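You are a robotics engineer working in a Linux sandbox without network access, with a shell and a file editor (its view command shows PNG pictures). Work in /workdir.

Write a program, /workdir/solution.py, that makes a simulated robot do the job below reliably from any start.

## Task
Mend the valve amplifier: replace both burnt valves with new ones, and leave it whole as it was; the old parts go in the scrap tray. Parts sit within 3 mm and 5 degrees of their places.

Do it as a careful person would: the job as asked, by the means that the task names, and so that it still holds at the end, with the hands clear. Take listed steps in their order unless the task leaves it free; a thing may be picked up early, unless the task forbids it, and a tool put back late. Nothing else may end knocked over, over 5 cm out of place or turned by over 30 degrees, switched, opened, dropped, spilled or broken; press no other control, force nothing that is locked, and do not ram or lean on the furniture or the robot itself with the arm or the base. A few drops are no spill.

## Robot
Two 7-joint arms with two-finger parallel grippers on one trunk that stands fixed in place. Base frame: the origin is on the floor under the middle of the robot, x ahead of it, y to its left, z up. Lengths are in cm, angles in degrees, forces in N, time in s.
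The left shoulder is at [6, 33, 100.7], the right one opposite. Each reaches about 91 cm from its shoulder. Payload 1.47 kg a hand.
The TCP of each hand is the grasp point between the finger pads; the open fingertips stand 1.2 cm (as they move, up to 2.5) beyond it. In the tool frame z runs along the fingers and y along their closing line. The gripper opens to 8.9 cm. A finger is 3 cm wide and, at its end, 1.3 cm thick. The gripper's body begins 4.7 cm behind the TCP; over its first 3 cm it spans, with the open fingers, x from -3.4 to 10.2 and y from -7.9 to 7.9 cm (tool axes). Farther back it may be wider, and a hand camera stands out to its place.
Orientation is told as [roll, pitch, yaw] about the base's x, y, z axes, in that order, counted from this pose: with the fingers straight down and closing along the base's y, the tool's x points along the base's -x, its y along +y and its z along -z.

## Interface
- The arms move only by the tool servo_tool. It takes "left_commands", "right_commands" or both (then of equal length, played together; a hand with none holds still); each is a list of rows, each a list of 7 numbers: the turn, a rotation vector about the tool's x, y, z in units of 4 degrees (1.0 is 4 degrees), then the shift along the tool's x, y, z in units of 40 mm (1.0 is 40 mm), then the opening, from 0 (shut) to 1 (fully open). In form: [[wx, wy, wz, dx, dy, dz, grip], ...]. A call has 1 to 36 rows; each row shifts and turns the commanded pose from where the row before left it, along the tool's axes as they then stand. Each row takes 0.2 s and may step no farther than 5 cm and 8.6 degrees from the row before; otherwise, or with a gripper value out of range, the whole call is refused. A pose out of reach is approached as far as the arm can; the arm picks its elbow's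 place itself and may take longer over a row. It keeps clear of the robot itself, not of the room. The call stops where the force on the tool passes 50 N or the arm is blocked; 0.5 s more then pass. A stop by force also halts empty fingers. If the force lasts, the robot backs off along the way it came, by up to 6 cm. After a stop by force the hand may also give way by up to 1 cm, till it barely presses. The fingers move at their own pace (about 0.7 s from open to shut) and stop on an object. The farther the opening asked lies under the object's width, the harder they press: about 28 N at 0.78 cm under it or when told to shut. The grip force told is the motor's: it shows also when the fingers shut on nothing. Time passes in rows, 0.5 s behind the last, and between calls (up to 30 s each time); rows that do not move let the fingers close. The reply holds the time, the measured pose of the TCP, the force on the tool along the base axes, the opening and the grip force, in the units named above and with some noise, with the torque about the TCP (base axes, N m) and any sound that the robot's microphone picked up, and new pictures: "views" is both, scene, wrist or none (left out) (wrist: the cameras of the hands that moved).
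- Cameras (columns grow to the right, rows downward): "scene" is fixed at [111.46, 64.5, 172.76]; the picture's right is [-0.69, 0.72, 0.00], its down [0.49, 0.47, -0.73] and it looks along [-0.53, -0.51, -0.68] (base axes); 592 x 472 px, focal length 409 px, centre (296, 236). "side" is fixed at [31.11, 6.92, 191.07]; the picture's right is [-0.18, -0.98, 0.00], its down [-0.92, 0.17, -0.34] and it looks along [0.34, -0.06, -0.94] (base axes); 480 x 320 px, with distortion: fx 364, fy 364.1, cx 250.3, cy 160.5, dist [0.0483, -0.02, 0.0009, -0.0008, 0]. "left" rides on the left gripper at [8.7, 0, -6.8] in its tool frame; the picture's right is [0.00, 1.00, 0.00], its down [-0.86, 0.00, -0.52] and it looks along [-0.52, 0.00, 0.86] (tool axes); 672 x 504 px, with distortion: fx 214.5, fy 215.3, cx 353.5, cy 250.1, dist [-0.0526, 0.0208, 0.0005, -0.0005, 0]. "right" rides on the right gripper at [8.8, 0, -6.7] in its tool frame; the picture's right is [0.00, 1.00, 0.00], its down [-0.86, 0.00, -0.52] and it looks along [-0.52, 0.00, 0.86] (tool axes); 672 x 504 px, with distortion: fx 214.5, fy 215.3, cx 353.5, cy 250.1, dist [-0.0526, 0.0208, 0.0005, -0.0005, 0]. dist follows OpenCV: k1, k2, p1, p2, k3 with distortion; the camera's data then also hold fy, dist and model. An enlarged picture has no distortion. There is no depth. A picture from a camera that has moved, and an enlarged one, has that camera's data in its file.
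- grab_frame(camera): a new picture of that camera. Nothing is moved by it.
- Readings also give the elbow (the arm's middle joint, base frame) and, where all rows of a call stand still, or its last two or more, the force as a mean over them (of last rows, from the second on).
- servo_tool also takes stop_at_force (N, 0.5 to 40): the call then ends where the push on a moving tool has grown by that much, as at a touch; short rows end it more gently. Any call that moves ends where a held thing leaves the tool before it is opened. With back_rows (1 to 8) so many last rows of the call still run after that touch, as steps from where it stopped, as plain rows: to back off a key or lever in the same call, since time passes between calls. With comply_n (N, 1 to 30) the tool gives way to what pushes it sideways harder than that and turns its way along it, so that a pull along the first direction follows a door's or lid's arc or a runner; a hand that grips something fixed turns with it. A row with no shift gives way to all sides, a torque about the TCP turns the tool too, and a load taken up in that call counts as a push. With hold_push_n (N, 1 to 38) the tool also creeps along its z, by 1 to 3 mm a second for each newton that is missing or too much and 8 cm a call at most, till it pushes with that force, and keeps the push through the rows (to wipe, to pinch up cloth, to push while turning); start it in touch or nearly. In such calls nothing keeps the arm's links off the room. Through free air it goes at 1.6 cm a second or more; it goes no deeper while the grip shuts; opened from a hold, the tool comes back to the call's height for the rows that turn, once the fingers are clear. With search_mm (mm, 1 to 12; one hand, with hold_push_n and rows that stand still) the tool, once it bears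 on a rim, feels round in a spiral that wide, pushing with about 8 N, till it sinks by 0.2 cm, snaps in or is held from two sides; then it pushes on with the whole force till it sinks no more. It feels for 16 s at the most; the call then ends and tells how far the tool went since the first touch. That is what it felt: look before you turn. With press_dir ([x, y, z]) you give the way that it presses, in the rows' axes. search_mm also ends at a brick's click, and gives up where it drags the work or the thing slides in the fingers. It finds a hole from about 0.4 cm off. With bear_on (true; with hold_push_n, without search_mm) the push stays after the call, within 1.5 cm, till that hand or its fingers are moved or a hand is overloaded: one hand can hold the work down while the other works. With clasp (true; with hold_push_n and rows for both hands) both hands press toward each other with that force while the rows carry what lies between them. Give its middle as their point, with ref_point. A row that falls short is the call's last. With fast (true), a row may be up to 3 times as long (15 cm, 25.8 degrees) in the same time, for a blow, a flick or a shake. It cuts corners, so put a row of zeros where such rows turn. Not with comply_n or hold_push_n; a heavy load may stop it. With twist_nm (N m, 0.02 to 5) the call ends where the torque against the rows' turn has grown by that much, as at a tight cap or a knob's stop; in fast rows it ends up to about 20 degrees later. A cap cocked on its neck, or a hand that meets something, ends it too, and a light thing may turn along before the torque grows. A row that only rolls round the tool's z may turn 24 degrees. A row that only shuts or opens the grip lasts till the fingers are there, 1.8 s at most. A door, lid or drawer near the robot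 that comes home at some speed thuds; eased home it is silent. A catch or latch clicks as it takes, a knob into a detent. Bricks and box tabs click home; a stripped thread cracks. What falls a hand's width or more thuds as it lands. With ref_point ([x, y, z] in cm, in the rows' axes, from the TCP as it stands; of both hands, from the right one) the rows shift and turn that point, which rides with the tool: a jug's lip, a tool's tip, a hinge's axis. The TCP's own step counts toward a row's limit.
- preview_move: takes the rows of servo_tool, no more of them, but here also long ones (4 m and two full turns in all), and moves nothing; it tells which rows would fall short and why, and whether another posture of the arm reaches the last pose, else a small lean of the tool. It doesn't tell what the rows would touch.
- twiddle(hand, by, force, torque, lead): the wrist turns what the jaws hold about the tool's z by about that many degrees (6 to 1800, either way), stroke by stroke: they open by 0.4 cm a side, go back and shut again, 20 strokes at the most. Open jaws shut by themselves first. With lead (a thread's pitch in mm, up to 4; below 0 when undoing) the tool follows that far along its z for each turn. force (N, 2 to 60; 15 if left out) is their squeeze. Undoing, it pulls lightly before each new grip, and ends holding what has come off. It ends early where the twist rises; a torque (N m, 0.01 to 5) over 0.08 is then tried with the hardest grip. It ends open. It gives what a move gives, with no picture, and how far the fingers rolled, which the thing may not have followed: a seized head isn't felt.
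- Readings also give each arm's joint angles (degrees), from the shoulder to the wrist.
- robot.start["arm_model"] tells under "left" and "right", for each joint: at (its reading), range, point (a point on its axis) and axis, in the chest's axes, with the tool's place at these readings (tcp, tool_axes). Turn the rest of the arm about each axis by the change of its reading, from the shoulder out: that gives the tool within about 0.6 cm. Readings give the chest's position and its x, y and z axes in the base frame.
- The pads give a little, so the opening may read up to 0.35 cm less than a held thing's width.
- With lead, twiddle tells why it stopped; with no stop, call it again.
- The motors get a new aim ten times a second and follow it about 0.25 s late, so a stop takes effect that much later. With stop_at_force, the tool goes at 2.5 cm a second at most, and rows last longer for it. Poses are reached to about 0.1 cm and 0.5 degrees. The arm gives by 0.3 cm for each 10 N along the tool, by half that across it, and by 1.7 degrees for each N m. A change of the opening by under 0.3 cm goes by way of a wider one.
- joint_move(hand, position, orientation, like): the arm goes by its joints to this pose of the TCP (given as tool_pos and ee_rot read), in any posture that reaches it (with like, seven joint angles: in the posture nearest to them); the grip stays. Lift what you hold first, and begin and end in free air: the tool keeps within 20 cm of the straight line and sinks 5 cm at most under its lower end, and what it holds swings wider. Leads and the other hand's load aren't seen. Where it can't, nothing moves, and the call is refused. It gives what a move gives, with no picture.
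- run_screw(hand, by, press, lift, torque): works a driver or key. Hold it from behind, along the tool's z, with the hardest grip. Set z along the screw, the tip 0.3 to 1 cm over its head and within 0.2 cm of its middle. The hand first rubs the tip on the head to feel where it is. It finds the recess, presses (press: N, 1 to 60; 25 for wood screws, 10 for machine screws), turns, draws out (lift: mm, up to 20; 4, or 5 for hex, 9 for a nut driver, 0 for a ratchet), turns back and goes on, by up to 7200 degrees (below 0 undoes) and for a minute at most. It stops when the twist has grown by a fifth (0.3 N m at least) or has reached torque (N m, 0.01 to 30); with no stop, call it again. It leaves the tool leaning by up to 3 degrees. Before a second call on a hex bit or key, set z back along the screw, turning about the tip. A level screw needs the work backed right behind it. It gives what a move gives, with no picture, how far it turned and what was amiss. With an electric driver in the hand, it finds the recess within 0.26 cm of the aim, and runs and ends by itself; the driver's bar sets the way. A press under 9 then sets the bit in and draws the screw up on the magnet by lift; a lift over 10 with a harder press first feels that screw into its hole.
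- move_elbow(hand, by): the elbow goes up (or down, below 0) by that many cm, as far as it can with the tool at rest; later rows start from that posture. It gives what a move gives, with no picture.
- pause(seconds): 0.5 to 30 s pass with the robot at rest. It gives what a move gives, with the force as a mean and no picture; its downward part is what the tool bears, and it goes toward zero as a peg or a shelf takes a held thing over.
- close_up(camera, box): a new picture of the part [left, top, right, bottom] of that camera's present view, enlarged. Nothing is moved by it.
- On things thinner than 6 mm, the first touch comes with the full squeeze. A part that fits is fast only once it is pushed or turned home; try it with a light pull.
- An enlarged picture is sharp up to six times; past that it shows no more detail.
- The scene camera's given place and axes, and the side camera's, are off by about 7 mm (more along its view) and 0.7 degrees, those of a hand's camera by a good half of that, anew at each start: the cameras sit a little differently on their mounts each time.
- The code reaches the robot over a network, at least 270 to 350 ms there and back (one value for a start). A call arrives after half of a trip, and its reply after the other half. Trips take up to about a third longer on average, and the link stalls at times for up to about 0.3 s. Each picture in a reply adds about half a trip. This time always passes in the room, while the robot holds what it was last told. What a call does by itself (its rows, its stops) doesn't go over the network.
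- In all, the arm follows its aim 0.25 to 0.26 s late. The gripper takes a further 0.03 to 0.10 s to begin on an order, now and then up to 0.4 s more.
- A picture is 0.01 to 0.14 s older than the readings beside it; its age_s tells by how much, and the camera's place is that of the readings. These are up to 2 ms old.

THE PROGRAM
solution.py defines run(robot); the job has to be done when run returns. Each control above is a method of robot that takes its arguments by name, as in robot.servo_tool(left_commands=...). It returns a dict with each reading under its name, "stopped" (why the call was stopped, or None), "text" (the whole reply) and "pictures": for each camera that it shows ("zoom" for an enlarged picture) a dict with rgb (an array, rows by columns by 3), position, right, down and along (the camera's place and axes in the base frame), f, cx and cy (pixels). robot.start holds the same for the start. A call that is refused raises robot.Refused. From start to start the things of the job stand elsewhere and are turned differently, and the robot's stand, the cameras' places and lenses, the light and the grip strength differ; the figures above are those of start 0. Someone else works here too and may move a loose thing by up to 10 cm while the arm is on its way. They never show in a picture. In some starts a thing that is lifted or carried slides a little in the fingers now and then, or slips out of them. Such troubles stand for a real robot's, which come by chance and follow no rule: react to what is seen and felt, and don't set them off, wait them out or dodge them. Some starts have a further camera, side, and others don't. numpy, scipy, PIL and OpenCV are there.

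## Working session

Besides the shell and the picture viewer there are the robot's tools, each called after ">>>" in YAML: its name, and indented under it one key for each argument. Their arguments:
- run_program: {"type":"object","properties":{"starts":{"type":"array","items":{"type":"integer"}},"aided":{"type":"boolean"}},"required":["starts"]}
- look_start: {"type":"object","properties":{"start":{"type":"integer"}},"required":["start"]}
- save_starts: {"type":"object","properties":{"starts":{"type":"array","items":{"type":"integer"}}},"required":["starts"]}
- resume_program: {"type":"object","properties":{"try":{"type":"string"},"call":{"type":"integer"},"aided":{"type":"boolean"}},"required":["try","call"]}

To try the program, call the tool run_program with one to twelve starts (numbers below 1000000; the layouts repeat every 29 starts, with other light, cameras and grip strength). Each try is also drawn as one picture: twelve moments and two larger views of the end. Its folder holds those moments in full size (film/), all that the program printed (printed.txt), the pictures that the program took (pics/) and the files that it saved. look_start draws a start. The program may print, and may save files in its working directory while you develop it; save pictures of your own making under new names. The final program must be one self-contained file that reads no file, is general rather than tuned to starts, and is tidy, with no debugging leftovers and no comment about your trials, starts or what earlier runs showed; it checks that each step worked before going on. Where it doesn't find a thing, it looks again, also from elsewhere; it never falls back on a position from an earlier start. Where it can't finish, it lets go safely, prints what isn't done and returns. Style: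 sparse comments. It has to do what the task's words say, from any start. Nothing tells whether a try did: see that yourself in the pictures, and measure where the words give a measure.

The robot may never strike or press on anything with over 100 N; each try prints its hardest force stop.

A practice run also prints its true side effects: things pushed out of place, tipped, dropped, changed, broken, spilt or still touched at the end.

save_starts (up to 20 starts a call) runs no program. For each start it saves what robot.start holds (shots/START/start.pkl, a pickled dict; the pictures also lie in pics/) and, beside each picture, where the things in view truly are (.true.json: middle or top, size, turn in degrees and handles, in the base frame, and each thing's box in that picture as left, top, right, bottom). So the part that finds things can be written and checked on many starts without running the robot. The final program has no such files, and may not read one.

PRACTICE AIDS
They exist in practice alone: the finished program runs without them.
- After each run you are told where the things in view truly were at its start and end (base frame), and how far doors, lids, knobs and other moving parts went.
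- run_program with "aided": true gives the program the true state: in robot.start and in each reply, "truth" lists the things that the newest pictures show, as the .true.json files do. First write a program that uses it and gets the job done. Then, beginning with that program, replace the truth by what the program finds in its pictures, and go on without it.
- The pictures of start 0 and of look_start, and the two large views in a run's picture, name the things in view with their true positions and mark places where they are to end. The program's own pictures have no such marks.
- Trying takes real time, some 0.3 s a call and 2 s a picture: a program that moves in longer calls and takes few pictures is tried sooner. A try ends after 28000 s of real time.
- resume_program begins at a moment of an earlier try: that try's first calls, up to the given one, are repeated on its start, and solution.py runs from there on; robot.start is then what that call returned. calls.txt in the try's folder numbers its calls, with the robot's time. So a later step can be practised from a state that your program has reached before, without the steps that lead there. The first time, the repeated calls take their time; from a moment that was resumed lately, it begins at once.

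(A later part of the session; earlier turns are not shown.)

>>> run_program:
  starts: [29,53,56,87,82,85,39,81,50,51]
  aided: true

```text
start 29: the program ran to its end; ended at 105 s after 64 calls; force stops 0; side effects: none; picture: runs/027_start29/film.png
truly, at the start (base frame, cm): valve cage middle [56.6, -2.0, 86.2], turned -90.0 degrees; small valve middle [56.6, 6.1, 83.0], turned -90.0 degrees; small valve middle [56.6, 1.4, 83.0], turned -90.0 degrees; power valve middle [62.2, 29.2, 79.5], turned 70.0 degrees; power valve middle [65.0, 18.0, 76.6], turned 95.0 degrees; burnt valve middle [56.6, -4.0, 83.9], turned -90.0 degrees; burnt valve middle [56.6, -9.5, 83.9], turned -90.0 degrees; scrap tray top [58.0, -26.5, 75.4], turned -90.0 degrees; valve amplifier treble knob middle [51.5, -8.2, 77.6], turned to 150.0 degrees (shut 0.0, open 300.0); valve amplifier bass knob middle [51.5, -4.1, 77.6], turned to 150.0 degrees (shut 0.0, open 300.0); valve amplifier gain knob middle [51.5, 0.1, 77.6], turned to 150.0 degrees (shut 0.0, open 300.0); valve holder middle [53.4, 24.4, 76.3], turned -75.0 degrees; valve amplifier middle [59.8, -2.0, 80.8], turned -90.0 degrees; scrap tray middle [58.0, -26.5, 76.5], turned -90.0 degrees
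truly, at the end (base frame, cm): valve cage middle [56.6, -2.0, 86.2], turned -90.0 degrees; small valve middle [56.6, 6.1, 83.0], turned -90.0 degrees; small valve middle [56.6, 1.4, 83.0], turned -90.0 degrees; power valve middle [62.2, 29.2, 79.5], turned 70.0 degrees; power valve middle [65.0, 18.0, 76.6], turned 95.0 degrees; burnt valve middle [56.6, -4.0, 83.9], turned -90.0 degrees; burnt valve middle [56.6, -9.5, 83.9], turned -90.0 degrees; scrap tray top [58.0, -26.5, 75.4], turned -90.0 degrees; scrap tray middle [58.0, -26.5, 76.5], turned -90.0 degrees; valve amplifier treble knob middle [51.5, -8.2, 77.6], turned to 150.0 degrees (shut 0.0, open 300.0); valve amplifier bass knob middle [51.5, -4.1, 77.6], turned to 150.0 degrees (shut 0.0, open 300.0); valve amplifier gain knob middle [51.5, 0.1, 77.6], turned to 150.0 degrees (shut 0.0, open 300.0); valve amplifier middle [59.8, -2.0, 80.8], turned -90.0 degrees
truly, parts that move: valve amplifier treble knob turns from 0 (shut) to 300 (open) degrees: 150 at the start, 150 to 150 on the way, 150 at the end; valve amplifier bass knob turns from 0 (shut) to 300 (open) degrees: 150 at the start, 150 to 150 on the way, 150 at the end; valve amplifier gain knob turns from 0 (shut) to 300 (open) degrees: 150 at the start, 150 to 150 on the way, 150 at the end; channel four fader slides from 0 (shut) to 56 (open) mm: -0 at the start, -0 to -0 on the way, -0 at the end; channel two fader slides from 0 (shut) to 56 (open) mm: -0 at the start, -0 to -0 on the way, -0 at the end; channel one fader slides from 0 (shut) to 56 (open) mm: 4 at the start, 4 to 4 on the way, 4 at the end; main fader slides from 0 (shut) to 56 (open) mm: 40 at the start, 40 to 40 on the way, 40 at the end; channel three fader slides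 from 0 (shut) to 56 (open) mm: 28 at the start, 28 to 28 on the way, 28 at the end

start 53: the program ran to its end; ended at 188 s after 113 calls; force stops 0; side effects: none; picture: runs/027_start53/film.png
truly, at the start (base frame, cm): valve cage middle [51.6, -2.0, 86.2], turned -90.0 degrees; small valve middle [51.6, 6.1, 83.0], turned -90.0 degrees; small valve middle [51.6, 1.4, 83.0], turned -90.0 degrees; power valve middle [60.2, 20.3, 79.5], turned -142.0 degrees; power valve middle [48.9, 40.9, 76.6], turned -11.0 degrees; burnt valve middle [51.6, -4.0, 83.9], turned -90.0 degrees; burnt valve middle [51.6, -9.5, 83.9], turned -90.0 degrees; scrap tray top [53.0, -26.5, 75.4], turned -90.0 degrees; valve amplifier treble knob middle [46.5, -8.2, 77.6], turned to 150.0 degrees (shut 0.0, open 300.0); scrap tray middle [53.0, -26.5, 76.5], turned -90.0 degrees; valve amplifier bass knob middle [46.5, -4.1, 77.6], turned to 150.0 degrees (shut 0.0, open 300.0); valve holder middle [50.4, 28.1, 76.3], turned -100.0 degrees; valve amplifier gain knob middle [46.5, 0.1, 77.6], turned to 150.0 degrees (shut 0.0, open 300.0); valve amplifier middle [54.8, -2.0, 80.8], turned -90.0 degrees; straight instrument plug middle [69.0, 28.3, 75.6], turned 0.0 degrees
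truly, at the end (base frame, cm): valve cage middle [51.6, -2.0, 86.2], turned -90.0 degrees; small valve middle [51.6, 6.1, 83.0], turned -90.0 degrees; small valve middle [51.6, 1.4, 83.0], turned -90.0 degrees; power valve middle [60.2, 20.3, 79.5], turned -142.0 degrees; power valve middle [48.9, 40.9, 76.6], turned -11.0 degrees; burnt valve middle [51.6, -4.0, 83.9], turned -90.0 degrees; burnt valve middle [51.6, -9.5, 83.9], turned -90.0 degrees; scrap tray top [53.0, -26.5, 75.4], turned -90.0 degrees; valve holder middle [50.4, 28.1, 76.3], turned -100.0 degrees; channel four fader middle [75.6, 66.0, 79.6], slid to -0.0 (shut 0.0, open 5.6); straight instrument plug middle [69.0, 28.3, 75.6], turned 0.0 degrees
truly, parts that move: valve amplifier treble knob turns from 0 (shut) to 300 (open) degrees: 150 at the start, 150 to 150 on the way, 150 at the end; valve amplifier bass knob turns from 0 (shut) to 300 (open) degrees: 150 at the start, 150 to 150 on the way, 150 at the end; valve amplifier gain knob turns from 0 (shut) to 300 (open) degrees: 150 at the start, 150 to 150 on the way, 150 at the end; channel four fader slides from 0 (shut) to 56 (open) mm: -0 at the start, -0 to -0 on the way, -0 at the end; main fader slides from 0 (shut) to 56 (open) mm: 40 at the start, 40 to 40 on the way, 40 at the end; channel three fader slides from 0 (shut) to 56 (open) mm: 28 at the start, 28 to 28 on the way, 28 at the end; channel two fader slides from 0 (shut) to 56 (open) mm: -0 at the start, -0 to -0 on the way, -0 at the end; channel one fader slides from 0 (shut) to 56 (open) mm: 4 at the start, 4 to 4 on the way, 4 at the end
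finding the new valves: they were not both found

start 56: the program ran to its end; ended at 108 s after 64 calls; force stops 0; side effects: none; picture: runs/027_start56/film.png
truly, at the start (base frame, cm): valve cage middle [61.6, -2.0, 86.2], turned -90.0 degrees; small valve middle [61.6, 6.1, 83.0], turned -90.0 degrees; small valve middle [61.6, 1.4, 83.0], turned -90.0 degrees; power valve middle [52.9, 31.9, 79.5], turned 117.0 degrees; power valve middle [57.2, 15.1, 76.6], turned 94.0 degrees; burnt valve middle [61.6, -4.0, 83.9], turned -90.0 degrees; burnt valve middle [61.6, -9.5, 83.9], turned -90.0 degrees; scrap tray top [63.0, -26.5, 75.4], turned -90.0 degrees; valve amplifier gain knob middle [56.5, 0.1, 77.6], turned to 150.0 degrees (shut 0.0, open 300.0); valve amplifier treble knob middle [56.5, -8.2, 77.6], turned to 150.0 degrees (shut 0.0, open 300.0); valve holder middle [66.1, 22.5, 76.3], turned -89.0 degrees; valve amplifier bass knob middle [56.5, -4.1, 77.6], turned to 150.0 degrees (shut 0.0, open 300.0); scrap tray middle [63.0, -26.5, 76.5], turned -90.0 degrees; valve amplifier middle [64.8, -2.0, 80.8], turned -90.0 degrees
truly, at the end (base frame, cm): valve cage middle [61.6, -2.0, 86.2], turned -90.0 degrees; small valve middle [61.6, 6.1, 83.0], turned -90.0 degrees; small valve middle [61.6, 1.4, 83.0], turned -90.0 degrees; power valve middle [52.9, 31.9, 79.5], turned 117.0 degrees; power valve middle [57.2, 15.1, 76.6], turned 94.0 degrees; burnt valve middle [61.6, -4.0, 83.9], turned -90.0 degrees; burnt valve middle [61.6, -9.5, 83.9], turned -90.0 degrees; scrap tray top [63.0, -26.5, 75.4], turned -90.0 degrees; channel four fader middle [85.6, 66.0, 79.6], slid to -0.0 (shut 0.0, open 5.6); main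 fader middle [89.4, 62.0, 80.9], slid to 4.0 (shut 0.0, open 5.6); headphones middle [92.5, 43.0, 79.0], turned -90.0 degrees; valve holder middle [66.1, 22.5, 76.3], turned -89.0 degrees; straight instrument plug middle [79.0, 28.3, 75.6], turned 0.0 degrees; channel three fader middle [88.3, 70.0, 80.5], slid to 2.8 (shut 0.0, open 5.6); channel two fader middle [85.6, 74.0, 79.6], slid to -0.0 (shut 0.0, open 5.6); channel one fader middle [86.0, 78.0, 79.7], slid to 0.4 (shut 0.0, open 5.6)
truly, parts that move: valve amplifier gain knob turns from 0 (shut) to 300 (open) degrees: 150 at the start, 150 to 150 on the way, 150 at the end; valve amplifier treble knob turns from 0 (shut) to 300 (open) degrees: 150 at the start, 150 to 150 on the way, 150 at the end; valve amplifier bass knob turns from 0 (shut) to 300 (open) degrees: 150 at the start, 150 to 150 on the way, 150 at the end; channel four fader slides from 0 (shut) to 56 (open) mm: -0 at the start, -0 to -0 on the way, -0 at the end; main fader slides from 0 (shut) to 56 (open) mm: 40 at the start, 40 to 40 on the way, 40 at the end; channel three fader slides from 0 (shut) to 56 (open) mm: 28 at the start, 28 to 28 on the way, 28 at the end; channel two fader slides from 0 (shut) to 56 (open) mm: -0 at the start, -0 to -0 on the way, -0 at the end; channel one fader slides from 0 (shut) to 56 (open) mm: 4 at the start, 4 to 4 on the way, 4 at the end

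start 87: the program ran to its end; ended at 109 s after 60 calls; force stops 0; side effects: none; picture: runs/027_start87/film.png
truly, at the start (base frame, cm): valve cage middle [56.6, -2.0, 86.2], turned -90.0 degrees; small valve middle [56.6, 6.1, 83.0], turned -90.0 degrees; small valve middle [56.6, 1.4, 83.0], turned -90.0 degrees; power valve middle [62.2, 29.2, 79.5], turned 70.0 degrees; power valve middle [65.0, 18.0, 76.6], turned 95.0 degrees; burnt valve middle [56.6, -4.0, 83.9], turned -90.0 degrees; burnt valve middle [56.6, -9.5, 83.9], turned -90.0 degrees; scrap tray top [58.0, -26.5, 75.4], turned -90.0 degrees; valve amplifier treble knob middle [51.5, -8.2, 77.6], turned to 150.0 degrees (shut 0.0, open 300.0); valve amplifier bass knob middle [51.5, -4.1, 77.6], turned to 150.0 degrees (shut 0.0, open 300.0); valve amplifier gain knob middle [51.5, 0.1, 77.6], turned to 150.0 degrees (shut 0.0, open 300.0); valve amplifier middle [59.8, -2.0, 80.8], turned -90.0 degrees; scrap tray middle [58.0, -26.5, 76.5], turned -90.0 degrees
truly, at the end (base frame, cm): valve cage middle [56.6, -2.0, 86.2], turned -90.0 degrees; small valve middle [56.6, 6.1, 83.0], turned -90.0 degrees; small valve middle [56.6, 1.4, 83.0], turned -90.0 degrees; power valve middle [62.2, 29.2, 79.5], turned 70.0 degrees; power valve middle [65.0, 18.0, 76.6], turned 95.0 degrees; burnt valve middle [56.6, -4.0, 83.9], turned -90.0 degrees; burnt valve middle [56.6, -9.5, 83.9], turned -90.0 degrees; scrap tray top [58.0, -26.5, 75.4], turned -90.0 degrees; headphones middle [87.5, 43.0, 79.0], turned -90.0 degrees; amplifier volume knob middle [101.6, 28.9, 97.9], turned to 0.0 degrees (shut 0.0, open 300.0); amplifier bass knob middle [101.6, 25.0, 97.9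], turned to 150.0 degrees (shut 0.0, open 300.0); straight instrument plug middle [74.0, 28.3, 75.6], turned 0.0 degrees; amplifier treble knob middle [101.6, 21.1, 97.9], turned to 150.0 degrees (shut 0.0, open 300.0); straight instrument plug middle [90.5, 24.3, 75.6], turned 0.0 degrees; main fader middle [84.4, 62.0, 80.9], slid to 4.0 (shut 0.0, open 5.6); microphone middle [106.5, 38.0, 114.6], turned to 0.0 degrees (shut 0.0, open 35.0)
truly, parts that move: valve amplifier treble knob turns from 0 (shut) to 300 (open) degrees: 150 at the start, 150 to 150 on the way, 150 at the end; valve amplifier bass knob turns from 0 (shut) to 300 (open) degrees: 150 at the start, 150 to 150 on the way, 150 at the end; valve amplifier gain knob turns from 0 (shut) to 300 (open) degrees: 150 at the start, 150 to 150 on the way, 150 at the end; channel four fader slides from 0 (shut) to 56 (open) mm: -0 at the start, -0 to -0 on the way, -0 at the end; main fader slides from 0 (shut) to 56 (open) mm: 40 at the start, 40 to 40 on the way, 40 at the end; channel three fader slides from 0 (shut) to 56 (open) mm: 28 at the start, 28 to 28 on the way, 28 at the end; channel two fader slides from 0 (shut) to 56 (open) mm: -0 at the start, -0 to -0 on the way, -0 at the end; channel one fader slides from 0 (shut) to 56 (open) mm: 4 at the start, 4 to 4 on the way, 4 at the end

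start 82: the program ran to its end; ended at 123 s after 74 calls; force stops 0; side effects: none; picture: runs/027_start82/film.png
truly, at the start (base frame, cm): valve cage middle [51.6, -2.0, 86.2], turned -90.0 degrees; small valve middle [51.6, 6.1, 83.0], turned -90.0 degrees; small valve middle [51.6, 1.4, 83.0], turned -90.0 degrees; power valve middle [60.2, 20.3, 79.5], turned -142.0 degrees; power valve middle [48.9, 40.9, 76.6], turned -11.0 degrees; burnt valve middle [51.6, -4.0, 83.9], turned -90.0 degrees; burnt valve middle [51.6, -9.5, 83.9], turned -90.0 degrees; scrap tray top [53.0, -26.5, 75.4], turned -90.0 degrees; valve amplifier treble knob middle [46.5, -8.2, 77.6], turned to 150.0 degrees (shut 0.0, open 300.0); valve amplifier bass knob middle [46.5, -4.1, 77.6], turned to 150.0 degrees (shut 0.0, open 300.0); valve amplifier gain knob middle [46.5, 0.1, 77.6], turned to 150.0 degrees (shut 0.0, open 300.0); valve amplifier middle [54.8, -2.0, 80.8], turned -90.0 degrees; scrap tray middle [53.0, -26.5, 76.5], turned -90.0 degrees; valve holder middle [50.4, 28.1, 76.3], turned -100.0 degrees
truly, at the end (base frame, cm): valve cage middle [51.6, -2.0, 86.2], turned -90.0 degrees; small valve middle [51.6, 6.1, 83.0], turned -90.0 degrees; small valve middle [51.6, 1.4, 83.0], turned -90.0 degrees; power valve middle [60.2, 20.3, 79.5], turned -142.0 degrees; power valve middle [48.9, 40.9, 76.6], turned -11.0 degrees; burnt valve middle [51.6, -4.0, 83.9], turned -90.0 degrees; burnt valve middle [51.6, -9.5, 83.9], turned -90.0 degrees; scrap tray top [53.0, -26.5, 75.4], turned -90.0 degrees; amplifier volume knob middle [96.6, 28.9, 97.9], turned to 0.0 degrees (shut 0.0, open 300.0); amplifier bass knob middle [96.6, 25.0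, 97.9], turned to 150.0 degrees (shut 0.0, open 300.0); amplifier treble knob middle [96.6, 21.1, 97.9], turned to 150.0 degrees (shut 0.0, open 300.0); amplifier power button middle [96.9, 16.0, 97.9], slid to -0.0 (shut 0.0, open 0.2); practice amplifier middle [106.0, 25.0, 90.5], turned -90.0 degrees; straight instrument plug middle [85.5, 24.3, 75.6], turned 0.0 degrees; microphone middle [101.5, 38.0, 114.6], turned to 0.0 degrees (shut 0.0, open 35.0); headphones middle [82.5, 43.0, 79.0], turned -90.0 degrees
truly, parts that move: valve amplifier treble knob turns from 0 (shut) to 300 (open) degrees: 150 at the start, 150 to 150 on the way, 150 at the end; valve amplifier bass knob turns from 0 (shut) to 300 (open) degrees: 150 at the start, 150 to 150 on the way, 150 at the end; valve amplifier gain knob turns from 0 (shut) to 300 (open) degrees: 150 at the start, 150 to 150 on the way, 150 at the end; channel four fader slides from 0 (shut) to 56 (open) mm: -0 at the start, -0 to -0 on the way, -0 at the end; main fader slides from 0 (shut) to 56 (open) mm: 40 at the start, 40 to 40 on the way, 40 at the end; channel three fader slides from 0 (shut) to 56 (open) mm: 28 at the start, 28 to 28 on the way, 28 at the end; channel two fader slides from 0 (shut) to 56 (open) mm: -0 at the start, -0 to -0 on the way, -0 at the end; channel one fader slides from 0 (shut) to 56 (open) mm: 4 at the start, 4 to 4 on the way, 4 at the end

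start 85: the program ran to its end; ended at 105 s after 60 calls; force stops 0; side effects: none; picture: runs/027_start85/film.png
truly, at the start (base frame, cm): valve cage middle [61.6, -2.0, 86.2], turned -90.0 degrees; small valve middle [61.6, 6.1, 83.0], turned -90.0 degrees; small valve middle [61.6, 1.4, 83.0], turned -90.0 degrees; power valve middle [52.9, 31.9, 79.5], turned 117.0 degrees; power valve middle [57.2, 15.1, 76.6], turned 94.0 degrees; burnt valve middle [61.6, -4.0, 83.9], turned -90.0 degrees; burnt valve middle [61.6, -9.5, 83.9], turned -90.0 degrees; scrap tray top [63.0, -26.5, 75.4], turned -90.0 degrees; valve amplifier treble knob middle [56.5, -8.2, 77.6], turned to 150.0 degrees (shut 0.0, open 300.0); valve amplifier bass knob middle [56.5, -4.1, 77.6], turned to 150.0 degrees (shut 0.0, open 300.0); valve amplifier gain knob middle [56.5, 0.1, 77.6], turned to 150.0 degrees (shut 0.0, open 300.0); scrap tray middle [63.0, -26.5, 76.5], turned -90.0 degrees; valve amplifier middle [64.8, -2.0, 80.8], turned -90.0 degrees; valve holder middle [66.1, 22.5, 76.3], turned -89.0 degrees
truly, at the end (base frame, cm): valve cage middle [61.6, -2.0, 86.2], turned -90.0 degrees; small valve middle [61.6, 6.1, 83.0], turned -90.0 degrees; small valve middle [61.6, 1.4, 83.0], turned -90.0 degrees; power valve middle [52.9, 31.9, 79.5], turned 117.0 degrees; power valve middle [57.2, 15.1, 76.6], turned 94.0 degrees; burnt valve middle [61.6, -4.0, 83.9], turned -90.0 degrees; burnt valve middle [61.6, -9.5, 83.9], turned -90.0 degrees; scrap tray top [63.0, -26.5, 75.4], turned -90.0 degrees; valve holder middle [66.1, 22.5, 76.3], turned -89.0 degrees; headphones middle [92.5, 43.0, 79.0], turned -90.0 degrees; straight instrument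 plug middle [79.0, 28.3, 75.6], turned 0.0 degrees; channel four fader middle [85.6, 66.0, 79.6], slid to -0.0 (shut 0.0, open 5.6); main fader middle [89.4, 62.0, 80.9], slid to 4.0 (shut 0.0, open 5.6); channel three fader middle [88.3, 70.0, 80.5], slid to 2.8 (shut 0.0, open 5.6); channel two fader middle [85.6, 74.0, 79.6], slid to -0.0 (shut 0.0, open 5.6); channel one fader middle [86.0, 78.0, 79.7], slid to 0.4 (shut 0.0, open 5.6)
truly, parts that move: valve amplifier treble knob turns from 0 (shut) to 300 (open) degrees: 150 at the start, 150 to 150 on the way, 150 at the end; valve amplifier bass knob turns from 0 (shut) to 300 (open) degrees: 150 at the start, 150 to 150 on the way, 150 at the end; valve amplifier gain knob turns from 0 (shut) to 300 (open) degrees: 150 at the start, 150 to 150 on the way, 150 at the end; channel four fader slides from 0 (shut) to 56 (open) mm: -0 at the start, -0 to -0 on the way, -0 at the end; main fader slides from 0 (shut) to 56 (open) mm: 40 at the start, 40 to 40 on the way, 40 at the end; channel three fader slides from 0 (shut) to 56 (open) mm: 28 at the start, 28 to 28 on the way, 28 at the end; channel two fader slides from 0 (shut) to 56 (open) mm: -0 at the start, -0 to -0 on the way, -0 at the end; channel one fader slides from 0 (shut) to 56 (open) mm: 4 at the start, 4 to 4 on the way, 4 at the end

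start 39: the program crashed; ended at 96 s after 54 calls; force stops 0; side effects: none; picture: runs/027_start39/film.png
truly, at the start (base frame, cm): valve cage middle [51.6, -2.0, 86.2], turned -90.0 degrees; small valve middle [51.6, 6.1, 83.0], turned -90.0 degrees; small valve middle [51.6, 1.4, 83.0], turned -90.0 degrees; power valve middle [42.7, 30.8, 79.5], turned 28.0 degrees; power valve middle [44.1, -3.1, 79.5], turned 9.0 degrees; burnt valve middle [51.6, -4.0, 83.9], turned -90.0 degrees; burnt valve middle [51.6, -9.5, 83.9], turned -90.0 degrees; scrap tray top [53.0, -26.5, 75.4], turned -90.0 degrees; valve amplifier treble knob middle [46.5, -8.2, 77.6], turned to 150.0 degrees (shut 0.0, open 300.0); valve amplifier bass knob middle [46.5, -4.1, 77.6], turned to 150.0 degrees (shut 0.0, open 300.0); valve amplifier gain knob middle [46.5, 0.1, 77.6], turned to 150.0 degrees (shut 0.0, open 300.0); valve amplifier middle [54.8, -2.0, 80.8], turned -90.0 degrees; scrap tray middle [53.0, -26.5, 76.5], turned -90.0 degrees; valve holder middle [49.0, 23.0, 76.3], turned -90.0 degrees
truly, at the end (base frame, cm): valve cage middle [51.6, -2.0, 86.2], turned -90.0 degrees; small valve middle [51.6, 6.1, 83.0], turned -90.0 degrees; small valve middle [51.6, 1.4, 83.0], turned -90.0 degrees; power valve middle [42.7, 30.8, 79.5], turned 28.0 degrees; power valve middle [44.1, -3.1, 79.5], turned 9.0 degrees; burnt valve middle [51.6, -4.0, 83.9], turned -90.0 degrees; burnt valve middle [51.6, -9.5, 83.9], turned -90.0 degrees; scrap tray top [53.0, -26.5, 75.4], turned -90.0 degrees; headphones middle [82.5, 43.0, 79.0], turned -90.0 degrees; main fader middle [79.4, 62.0, 80.9], slid to 4.0 (shut 0.0, open 5.6); channel four fader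 middle [75.6, 66.0, 79.6], slid to -0.0 (shut 0.0, open 5.6); channel three fader middle [78.3, 70.0, 80.5], slid to 2.8 (shut 0.0, open 5.6); straight instrument plug middle [69.0, 28.3, 75.6], turned 0.0 degrees; channel two fader middle [75.6, 74.0, 79.6], slid to -0.0 (shut 0.0, open 5.6); amplifier treble knob middle [96.6, 21.1, 97.9], turned to 150.0 degrees (shut 0.0, open 300.0); audio mixer middle [95.1, 69.1, 76.7], turned -90.0 degrees
truly, parts that move: valve amplifier treble knob turns from 0 (shut) to 300 (open) degrees: 150 at the start, 150 to 150 on the way, 150 at the end; valve amplifier bass knob turns from 0 (shut) to 300 (open) degrees: 150 at the start, 150 to 150 on the way, 150 at the end; valve amplifier gain knob turns from 0 (shut) to 300 (open) degrees: 150 at the start, 150 to 150 on the way, 150 at the end; amplifier treble knob turns from 0 (shut) to 300 (open) degrees: 150 at the start, 150 to 150 on the way, 150 at the end; channel four fader slides from 0 (shut) to 56 (open) mm: -0 at the start, -0 to -0 on the way, -0 at the end; channel two fader slides from 0 (shut) to 56 (open) mm: -0 at the start, -0 to -0 on the way, -0 at the end; channel one fader slides from 0 (shut) to 56 (open) mm: 4 at the start, 4 to 4 on the way, 4 at the end; main fader slides from 0 (shut) to 56 (open) mm: 40 at the start, 40 to 40 on the way, 40 at the end
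Traceback (most recent call last):
  File "solution.py", line 1710, in run
    try: _run0(robot)
         ~~~~~^^^^^^^
  File "solution.py", line 1657, in run
    Job(robot).run()
    ~~~~~~~~~~~~~~^^
  File "solution.py", line 1724, in _scenario
    for pose in job.find_valves(job.left, views, Valve, b.amp.pose.p, 75): note('!! FALSE', pose)
                ~~~~~~~~~~~~~~~^^^^^^^^^^^^^^^^^^^^^^^^^^^^^^^^^^^^^^^^^^
  File "solution.py", line 1460, in find_valves
    if fresh and hand.face(p, 31, (0, 70, -70)[self.round % 3], 10):
                 ~~~~~~~~~^^^^^^^^^^^^^^^^^^^^^^^^^^^^^^^^^^^^^^^^^
  File "solution.py", line 1144, in face
    self.travel(pose)
    ~~~~~~~~~~~^^^^^^
  File "solution.py", line 1130, in travel
    stopped = self.jump(end, self.tucked(end, q))
  File "solution.py", line 351, in jump
    stopped = self.call("joint_move", hand=self.side, position=pose.p.tolist(), orientation=angles.tolist(),
              ~~~~~~~~~^^^^^^^^^^^^^^^^^^^^^^^^^^^^^^^^^^^^^^^^^^^^^^^^^^^^^^^^^^^^^^^^^^^^^^^^^^^^^^^^^^^^^
  File "solution.py", line 1683, in _call
    try: r = _call0(self, name, **k)
             ~~~~~~^^^^^^^^^^^^^^^^^
  File "solution.py", line 293, in call
    reply = getattr(self.robot, name)(**arguments)
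Refused: it found no way there; nothing moved

start 81: the program ran to its end; ended at 112 s after 61 calls; force stops 0; side effects: none; picture: runs/027_start81/film.png
truly, at the start (base frame, cm): valve cage middle [36.6, -7.0, 86.2], turned -90.0 degrees; small valve middle [36.6, 1.1, 83.0], turned -90.0 degrees; small valve middle [36.6, -3.6, 83.0], turned -90.0 degrees; power valve middle [34.8, 31.1, 79.5], turned -165.0 degrees; power valve middle [28.6, -8.4, 79.5], turned -107.0 degrees; burnt valve middle [36.6, -9.0, 83.9], turned -90.0 degrees; burnt valve middle [36.6, -14.5, 83.9], turned -90.0 degrees; scrap tray top [38.0, -31.5, 75.4], turned -90.0 degrees; scrap tray middle [38.0, -31.5, 76.5], turned -90.0 degrees; valve amplifier middle [39.8, -7.0, 80.8], turned -90.0 degrees; valve amplifier treble knob middle [31.5, -13.2, 77.6], turned to 150.0 degrees (shut 0.0, open 300.0); valve holder middle [34.0, 18.0, 76.3], turned -90.0 degrees; valve amplifier gain knob middle [31.5, -4.9, 77.6], turned to 150.0 degrees (shut 0.0, open 300.0); valve amplifier bass knob middle [31.5, -9.1, 77.6], turned to 150.0 degrees (shut 0.0, open 300.0); straight instrument plug middle [54.0, 23.3, 75.6], turned 0.0 degrees
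truly, at the end (base frame, cm): valve cage middle [36.6, -7.0, 86.2], turned -90.0 degrees; small valve middle [36.6, -3.6, 83.0], turned -90.0 degrees; power valve middle [34.8, 31.1, 79.5], turned -165.0 degrees; power valve middle [28.6, -8.4, 79.5], turned -107.0 degrees; burnt valve middle [36.6, -9.0, 83.9], turned -90.0 degrees; burnt valve middle [36.6, -14.5, 83.9], turned -90.0 degrees; scrap tray top [38.0, -31.5, 75.4], turned -90.0 degrees; headphones middle [67.5, 38.0, 79.0], turned -90.0 degrees; main fader middle [64.4, 57.0, 80.9], slid to 4.0 (shut 0.0, open 5.6); amplifier volume knob middle [81.7, 24.0, 97.9], turned to 0.0 degrees (shut 0.0, open 300.0); channel four fader middle [60.6, 61.0, 79.6], slid to -0.0 (shut 0.0, open 5.6); amplifier bass knob middle [81.7, 20.1, 97.9], turned to 150.0 degrees (shut 0.0, open 300.0); microphone middle [86.5, 33.0, 114.6], turned to 0.0 degrees (shut 0.0, open 35.0); mixer power button middle [87.1, 54.1, 88.1], slid to -0.0 (shut 0.0, open 0.2); channel three fader middle [63.3, 65.0, 80.5], slid to 2.8 (shut 0.0, open 5.6); amplifier treble knob middle [81.7, 16.2, 97.9], turned to 150.0 degrees (shut 0.0, open 300.0)
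truly, parts that move: valve amplifier treble knob turns from 0 (shut) to 300 (open) degrees: 150 at the start, 150 to 150 on the way, 150 at the end; valve amplifier gain knob turns from 0 (shut) to 300 (open) degrees: 150 at the start, 150 to 150 on the way, 150 at the end; valve amplifier bass knob turns from 0 (shut) to 300 (open) degrees: 150 at the start, 150 to 150 on the way, 150 at the end; amplifier treble knob turns from 0 (shut) to 300 (open) degrees: 150 at the start, 150 to 150 on the way, 150 at the end; channel four fader slides from 0 (shut) to 56 (open) mm: -0 at the start, -0 to -0 on the way, -0 at the end; main fader slides from 0 (shut) to 56 (open) mm: 40 at the start, 40 to 40 on the way, 40 at the end; channel three fader slides from 0 (shut) to 56 (open) mm: 28 at the start, 28 to 28 on the way, 28 at the end; channel two fader slides from 0 (shut) to 56 (open) mm: -0 at the start, -0 to -0 on the way, -0 at the end

start 50: the program ran to its end; ended at 105 s after 64 calls; force stops 0; side effects: none; picture: runs/027_start50/film.png
truly, at the start (base frame, cm): valve cage middle [56.6, -2.0, 86.2], turned -90.0 degrees; small valve middle [56.6, 6.1, 83.0], turned -90.0 degrees; small valve middle [56.6, 1.4, 83.0], turned -90.0 degrees; power valve middle [64.4, 26.2, 79.5], turned -156.0 degrees; power valve middle [47.0, 1.9, 79.5], turned -133.0 degrees; burnt valve middle [56.6, -4.0, 83.9], turned -90.0 degrees; burnt valve middle [56.6, -9.5, 83.9], turned -90.0 degrees; scrap tray top [58.0, -26.5, 75.4], turned -90.0 degrees; valve amplifier treble knob middle [51.5, -8.2, 77.6], turned to 150.0 degrees (shut 0.0, open 300.0); scrap tray middle [58.0, -26.5, 76.5], turned -90.0 degrees; valve amplifier gain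 knob middle [51.5, 0.1, 77.6], turned to 150.0 degrees (shut 0.0, open 300.0); valve amplifier bass knob middle [51.5, -4.1, 77.6], turned to 150.0 degrees (shut 0.0, open 300.0); valve amplifier middle [59.8, -2.0, 80.8], turned -90.0 degrees; valve holder middle [59.1, 27.4, 76.3], turned -123.0 degrees
truly, at the end (base frame, cm): valve cage middle [56.6, -2.0, 86.2], turned -90.0 degrees; small valve middle [56.6, 6.1, 83.0], turned -90.0 degrees; small valve middle [56.6, 1.4, 83.0], turned -90.0 degrees; power valve middle [64.4, 26.2, 79.5], turned -156.0 degrees; power valve middle [47.0, 1.9, 79.5], turned -133.0 degrees; burnt valve middle [56.6, -4.0, 83.9], turned -90.0 degrees; burnt valve middle [56.6, -9.5, 83.9], turned -90.0 degrees; scrap tray top [58.0, -26.5, 75.4], turned -90.0 degrees; valve holder middle [59.1, 27.4, 76.3], turned -123.0 degrees; straight instrument plug middle [74.0, 28.3, 75.6], turned 0.0 degrees; headphones middle [87.5, 43.0, 79.0], turned -90.0 degrees; channel four fader middle [80.6, 66.0, 79.6], slid to -0.0 (shut 0.0, open 5.6); main fader middle [84.4, 62.0, 80.9], slid to 4.0 (shut 0.0, open 5.6)
truly, parts that move: valve amplifier treble knob turns from 0 (shut) to 300 (open) degrees: 150 at the start, 150 to 150 on the way, 150 at the end; valve amplifier gain knob turns from 0 (shut) to 300 (open) degrees: 150 at the start, 150 to 150 on the way, 150 at the end; valve amplifier bass knob turns from 0 (shut) to 300 (open) degrees: 150 at the start, 150 to 150 on the way, 150 at the end; channel four fader slides from 0 (shut) to 56 (open) mm: -0 at the start, -0 to -0 on the way, -0 at the end; channel three fader slides from 0 (shut) to 56 (open) mm: 28 at the start, 28 to 28 on the way, 28 at the end; channel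 two fader slides from 0 (shut) to 56 (open) mm: -0 at the start, -0 to -0 on the way, -0 at the end; channel one fader slides from 0 (shut) to 56 (open) mm: 4 at the start, 4 to 4 on the way, 4 at the end; main fader slides from 0 (shut) to 56 (open) mm: 40 at the start, 40 to 40 on the way, 40 at the end

start 51: the program ran to its end; ended at 106 s after 63 calls; force stops 0; side effects: none; picture: runs/027_start51/film.png
truly, at the start (base frame, cm): valve cage middle [61.6, -7.0, 86.2], turned -90.0 degrees; small valve middle [61.6, 1.1, 83.0], turned -90.0 degrees; small valve middle [61.6, -3.6, 83.0], turned -90.0 degrees; power valve middle [53.3, 23.5, 79.5], turned -47.0 degrees; power valve middle [73.3, 27.5, 79.5], turned -35.0 degrees; burnt valve middle [61.6, -9.0, 83.9], turned -90.0 degrees; burnt valve middle [61.6, -14.5, 83.9], turned -90.0 degrees; scrap tray top [63.0, -31.5, 75.4], turned -90.0 degrees; valve amplifier treble knob middle [56.5, -13.2, 77.6], turned to 150.0 degrees (shut 0.0, open 300.0); valve amplifier bass knob middle [56.5, -9.1, 77.6], turned to 150.0 degrees (shut 0.0, open 300.0); valve amplifier gain knob middle [56.5, -4.9, 77.6], turned to 150.0 degrees (shut 0.0, open 300.0); valve amplifier middle [64.8, -7.0, 80.8], turned -90.0 degrees; valve holder middle [71.1, 17.9, 76.3], turned -72.0 degrees
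truly, at the end (base frame, cm): valve cage middle [61.6, -7.0, 86.2], turned -90.0 degrees; small valve middle [61.6, 1.1, 83.0], turned -90.0 degrees; small valve middle [61.6, -3.6, 83.0], turned -90.0 degrees; power valve middle [53.3, 23.5, 79.5], turned -47.0 degrees; power valve middle [73.3, 27.5, 79.5], turned -35.0 degrees; burnt valve middle [61.6, -9.0, 83.9], turned -90.0 degrees; burnt valve middle [61.6, -14.5, 83.9], turned -90.0 degrees; scrap tray top [63.0, -31.5, 75.4], turned -90.0 degrees; headphones middle [92.5, 38.0, 79.0], turned -90.0 degrees; amplifier volume knob middle [106.6, 23.9, 97.9], turned to 0.0 degrees (shut 0.0, open 300.0); straight instrument plug middle [79.0, 23.3, 75.6], turned 0.0 degrees; main fader middle [89.4, 57.0, 80.9], slid to 4.0 (shut 0.0, open 5.6); amplifier bass knob middle [106.6, 20.0, 97.9], turned to 150.0 degrees (shut 0.0, open 300.0); amplifier treble knob middle [106.6, 16.1, 97.9], turned to 150.0 degrees (shut 0.0, open 300.0); straight instrument plug middle [95.5, 19.3, 75.6], turned 0.0 degrees; channel four fader middle [85.6, 61.0, 79.6], slid to -0.0 (shut 0.0, open 5.6)
truly, parts that move: valve amplifier treble knob turns from 0 (shut) to 300 (open) degrees: 150 at the start, 150 to 150 on the way, 150 at the end; valve amplifier bass knob turns from 0 (shut) to 300 (open) degrees: 150 at the start, 150 to 150 on the way, 150 at the end; valve amplifier gain knob turns from 0 (shut) to 300 (open) degrees: 150 at the start, 150 to 150 on the way, 150 at the end; channel four fader slides from 0 (shut) to 56 (open) mm: -0 at the start, -0 to -0 on the way, -0 at the end; main fader slides from 0 (shut) to 56 (open) mm: 40 at the start, 40 to 40 on the way, 40 at the end; channel three fader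 slides from 0 (shut) to 56 (open) mm: 28 at the start, 28 to 28 on the way, 28 at the end; channel two fader slides from 0 (shut) to 56 (open) mm: -0 at the start, -0 to -0 on the way, -0 at the end; channel one fader slides from 0 (shut) to 56 (open) mm: 4 at the start, 4 to 4 on the way, 4 at the end
```

```bash
cd /workdir && for d in runs/027_*; do echo "== $d"; grep -e '^# close' -e '^# ==' -e '!!' -e REFUSED -e 'candidate.* 0\.[3-9][0-9]*$' $d/log.txt | grep -v 'amplifier and' | sed -e 's/  */ /g' -e 's/true yaw.*//' | cut -c1-120; done; tail -8 runs/027_start39/log.txt | cut -c1-200
```

```text
== runs/027_start29
# == finding the new valves 
# candidate [62.19 29.22 79.5 ] yaw 0.0 tilt 0.0 az 0 0.62
# close [62.16 29.21 79.49] yaw 0.0 tilt 0.0 az 0 0.82 ERR [-0.04 0.01 -0.01] 
# candidate [65.07 18.05 76.45] yaw 180.0 tilt 92.0 az -5 0.44
# close [65.03 18.01 76.47] yaw 180.0 tilt 92.0 az -5 0.54 ERR [ 0.03 0.01 -0.13] 
# == the rest 
# close [76.07 66.36 76.71] yaw 180.0 tilt 92.0 az 2 0.21 ERR [13.87 37.16 -2.79] 
# close [81.43 59.18 76.48] yaw 90.0 tilt 92.0 az -90 0.33 ERR [19.23 29.98 -3.02] 
# close [80.7 44.51 76.82] yaw 90.0 tilt 92.0 az -90 0.25 ERR [18.5 15.31 -2.68] 
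# close [ 46.11 -28. 76.57] yaw 180.0 tilt 92.0 az 1 0.26 ERR [-18.89 -46. -0.03] 
== runs/027_start39
# == finding the new valves 
# candidate [42.7 30.8 79.49] yaw 0.0 tilt 0.0 az 0 0.53
# close [42.66 30.83 79.47] yaw 0.0 tilt 0.0 az 0 0.79 ERR [-0.04 0.03 -0.03] 
# candidate [44.15 -3.09 79.5 ] yaw 0.0 tilt 0.0 az 0 0.37
# close [44.08 -3.05 79.45] yaw 0.0 tilt 0.0 az 0 0.65 ERR [-0.02 0.05 -0.05] 
# == the rest 
# close [75.2 70.45 76.65] yaw 180.0 tilt 92.0 az 2 0.24 ERR [32.5 39.65 -2.85] 
# close [74.56 45.78 76.5 ] yaw 90.0 tilt 92.0 az -89 0.24 ERR [31.86 14.98 -3. ] 
 REFUSED joint_move it found no way there; nothing moved
== runs/027_start50
# == finding the new valves 
# candidate [46.94 1.87 79.5 ] yaw 0.0 tilt 0.0 az 0 0.53
# close [46.98 1.9 79.45] yaw 0.0 tilt 0.0 az 0 0.76 ERR [-0.02 -0. -0.05] 
# candidate [64.41 26.25 79.44] yaw 0.0 tilt 0.0 az 0 0.54
# close [64.37 26.26 79.44] yaw 0.0 tilt 0.0 az 0 0.82 ERR [-0.03 0.06 -0.06] 
# == the rest 
# close [81.47 59.28 76.45] yaw 90.0 tilt 92.0 az -90 0.33 ERR [17.07 33.08 -3.05] 
# close [63.34 30.76 79.42] yaw 0.0 tilt 0.0 az 0 0.33 ERR [-1.06 4.56 -0.08] 
# close [42.01 9.34 76.62] yaw 180.0 tilt 92.0 az -6 0.22 ERR [-4.99 7.44 -2.88] 
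# close [44.66 43.51 79.44] yaw 0.0 tilt 0.0 az 0 0.18 ERR [-19.74 17.31 -0.06] 
== runs/027_start51
# == finding the new valves 
# candidate [73.25 27.5 79.5 ] yaw 0.0 tilt 0.0 az 0 0.59
# close [73.27 27.54 79.5 ] yaw 0.0 tilt 0.0 az 0 0.81 ERR [-0.03 0.04 0. ] 
# candidate [53.32 23.5 79.48] yaw 0.0 tilt 0.0 az 0 0.55
# close [53.31 23.5 79.51] yaw 0.0 tilt 0.0 az 0 0.81 ERR [0.01 0. 0.01] 
# == the rest 
# close [70.19 20.52 76.42] yaw -180.0 tilt 92.0 az 12 0.21 ERR [-3.11 -6.98 -3.08] 
# close [48.95 42.47 76.56] yaw 90.0 tilt 92.0 az -87 0.17 ERR [-4.35 18.97 -2.94] 
# close [94.65 33.01 76.49] yaw -90.0 tilt 92.0 az 99 0.19 ERR [21.35 5.51 -3.01] 
# close [85.31 35.51 76.57] yaw 0.0 tilt 92.0 az -168 0.23 ERR [12.01 8.01 -2.93] 
== runs/027_start53
# == finding the new valves 
# candidate [48.87 40.97 76.47] yaw -90.0 tilt 92.0 az 82 0.42
# close [49.25 41.97 79.49] yaw 0.0 tilt 0.0 az 0 0.23 ERR [0.35 1.07 2.89] 
# candidate [60.21 20.29 79.48] yaw 0.0 tilt 0.0 az 0 0.63
# close [60.2 20.28 79.5 ] yaw 0.0 tilt 0.0 az 0 0.8 ERR [ 0. -0.02 -0. ] 
# close [71.08 69.35 76.56] yaw -180.0 tilt 92.0 az 1 0.23 ERR [22.18 28.45 -0.04] 
# close [76.51 59.33 76.53] yaw 90.0 tilt 92.0 az -89 0.31 ERR [27.61 18.43 -0.07] 
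# close [73.75 44.02 76.47] yaw 90.0 tilt 92.0 az -89 0.21 ERR [24.85 3.12 -0.13] 
# close [37.87 48.3 76.51] yaw 90.0 tilt 92.0 az -101 0.19 ERR [-11.03 7.4 -0.09] 
# !! finding the new valves: they were not both found 
# == finding the new valves 
# candidate [48.86 40.95 76.51] yaw -90.0 tilt 92.0 az 82 0.46
# close [48.85 40.97 76.51] yaw -90.0 tilt 92.0 az 82 0.53 ERR [-0.05 0.07 -0.09] 
# == the rest 
# candidate [77.45 71.5 76.64] yaw 90.0 tilt 92.0 az -92 0.32
# close [80.41 71.13 76.35] yaw 180.0 tilt 92.0 az 7 0.36 ERR [31.51 30.23 -0.25] 
# close [74.97 67.53 76.65] yaw -0.0 tilt 91.9 az 167 0.24 ERR [26.07 26.63 0.05] 
# close [76.69 59.26 76.62] yaw 90.0 tilt 92.0 az -89 0.33 ERR [27.79 18.36 0.02] 
# close [74.06 48.35 76.63] yaw 90.0 tilt 92.0 az -94 0.27 ERR [25.16 7.45 0.03] 
# close [49.73 23.44 76.61] yaw -180.0 tilt 92.0 az -1 0.25 ERR [-10.47 3.14 -2.89] 
# close [38.39 49.22 76.61] yaw 90.0 tilt 92.0 az -87 0.21 ERR [-10.51 8.32 0.01] 
== runs/027_start56
# == finding the new valves 
# candidate [57.19 15.03 76.6 ] yaw 0.0 tilt 91.9 az -166 0.47
# close [57.28 15.05 76.67] yaw -0.0 tilt 91.9 az -166 0.64 ERR [ 0.08 -0.05 0.07] 
# candidate [52.91 31.9 79.54] yaw 0.0 tilt 0.0 az 0 0.57
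# close [52.94 31.9 79.54] yaw 0.0 tilt 0.0 az 0 0.81 ERR [ 0.04 -0. 0.04] 
# == the rest 
# close [81.62 67.31 79.54] yaw 0.0 tilt 0.0 az 0 0.21 ERR [28.72 35.41 0.04] 
# close [66.09 27.55 76.6 ] yaw -0.0 tilt 92.0 az 179 0.26 ERR [13.19 -4.35 -2.9 ] 
# close [84.47 45.53 76.61] yaw -90.0 tilt 92.0 az 90 0.24 ERR [31.57 13.63 -2.89] 
# close [57.91 48.6 79.53] yaw 0.0 tilt 0.0 az 0 0.11 ERR [ 5.01 16.7 0.03] 
== runs/027_start81
# == finding the new valves 
# candidate [34.79 31.09 79.56] yaw 0.0 tilt 0.0 az 0 0.44
# close [34.8 31.11 79.54] yaw 0.0 tilt 0.0 az 0 0.81 ERR [-0. 0.01 0.04] 
# candidate [28.65 -8.4 79.55] yaw 0.0 tilt 0.0 az 0 0.4
# close [28.59 -8.39 79.56] yaw 0.0 tilt 0.0 az 0 0.78 ERR [-0.01 0.01 0.06] 
# == the rest 
# close [59.98 54.1 76.66] yaw 90.0 tilt 92.0 az -97 0.34 ERR [25.18 23. -2.84] 
# close [59.42 63.81 76.59] yaw 90.0 tilt 92.0 az -102 0.26 ERR [24.62 32.71 -2.91] 
# close [84.01 27.2 76.56] yaw 90.0 tilt 92.0 az -89 0.0 ERR [49.21 -3.9 -2.94] 
# close [59.79 40.42 76.59] yaw 0.0 tilt 92.0 az 175 0.25 ERR [24.99 9.32 -2.91] 
== runs/027_start82
# == finding the new valves 
# candidate [48.88 40.96 76.4 ] yaw -90.0 tilt 92.0 az 82 0.47
# close [48.88 40.97 76.44] yaw -90.0 tilt 92.0 az 82 0.5 ERR [-0.02 0.07 -0.16] 
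# candidate [60.21 20.29 79.43] yaw 0.0 tilt 0.0 az 0 0.59
# close [60.18 20.31 79.42] yaw 0.0 tilt 0.0 az 0 0.81 ERR [-0.02 0.01 -0.08] 
# == the rest 
# close [73.2 69.55 76.57] yaw -0.0 tilt 92.0 az -180 0.26 ERR [24.3 28.65 -0.03] 
# close [74.78 66.91 76.51] yaw 0.0 tilt 91.9 az 166 0.23 ERR [25.88 26.01 -0.09] 
# close [98.57 35.3 79.42] yaw 0.0 tilt 0.0 az 0 0.2 ERR [38.37 15. -0.08] 
# close [37.85 43.38 76.6 ] yaw 180.0 tilt 92.0 az 2 0.23 ERR [-11.05 2.48 -0. ] 
# close [49.65 23.14 76.47] yaw -0.0 tilt 92.0 az 173 0.27 ERR [-10.55 2.84 -3.03] 
# close [98.7 30.72 79.42] yaw 0.0 tilt 0.0 az 0 0.11 ERR [38.5 10.42 -0.08] 
== runs/027_start85
# == finding the new valves 
# candidate [52.87 31.9 79.59] yaw 0.0 tilt 0.0 az 0 0.54
# close [52.88 31.9 79.58] yaw 0.0 tilt 0.0 az 0 0.8 ERR [-0.02 0. 0.08] 
# candidate [57.17 15.02 76.57] yaw 0.0 tilt 91.9 az -166 0.45
# close [57.21 15.04 76.7 ] yaw 0.0 tilt 91.9 az -166 0.65 ERR [ 0.01 -0.06 0.1 ] 
# == the rest 
# close [83.97 69.36 79.58] yaw 0.0 tilt 0.0 az 0 0.25 ERR [31.07 37.46 0.08] 
# close [47.09 48.96 76.72] yaw -180.0 tilt 91.9 az 18 0.16 ERR [-5.81 17.06 -2.78] 
# close [57.31 41.62 76.53] yaw 90.0 tilt 91.9 az -109 0.06 ERR [ 4.41 9.72 -2.97] 
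== runs/027_start87
# == finding the new valves 
# candidate [62.21 29.19 79.47] yaw 0.0 tilt 0.0 az 0 0.62
# close [62.19 29.21 79.46] yaw 0.0 tilt 0.0 az 0 0.81 ERR [-0.01 0.01 -0.04] 
# candidate [65. 18.06 76.68] yaw 180.0 tilt 92.0 az -5 0.5
# close [65.01 18.02 76.45] yaw 180.0 tilt 92.0 az -5 0.49 ERR [ 0.01 0.02 -0.15] 
# == the rest 
# close [78.23 69.51 76.56] yaw -0.0 tilt 92.0 az -180 0.26 ERR [16.03 40.31 -2.94] 
# close [81.51 59.37 76.48] yaw 90.0 tilt 92.0 az -89 0.29 ERR [19.31 30.17 -3.02] 
# close [78.64 43.48 76.45] yaw 90.0 tilt 92.0 az -94 0.2 ERR [16.44 14.28 -3.05] 
# close [83.7 40.22 79.42] yaw 0.0 tilt 0.0 az 0 0.41 ERR [21.5 11.02 -0.08] 
# close [75.2  70.45 76.65] yaw 180.0 tilt 92.0 az 2 0.24 ERR [32.5  39.65 -2.85] true yaw 28.0 tilt 0
  50 t92 L servo1 [71.56 68.73 99.08] az 29 tl 25 w 8.89 F[1 1 0] J3 -1 J7 0 sw 37.7   
  51 t94 L joint [ 71.66  46.81 100.9 ] az 12 tl 25 w 8.89 F[0 0 0] J3 1 J7 1 sw 17.4   
  52 t95 L pause [ 71.66  46.79 100.9 ] az 12 tl 25 w 8.89 F[0 0 0] J3 1 J7 1 sw 17.4   
  53 pic close_up
# close [74.56 45.78 76.5 ] yaw 90.0 tilt 92.0 az -89 0.24 ERR [31.86 14.98 -3.  ] true yaw 28.0 tilt 0
   REFUSED joint_move it found no way there; nothing moved
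cpu 16 s
```

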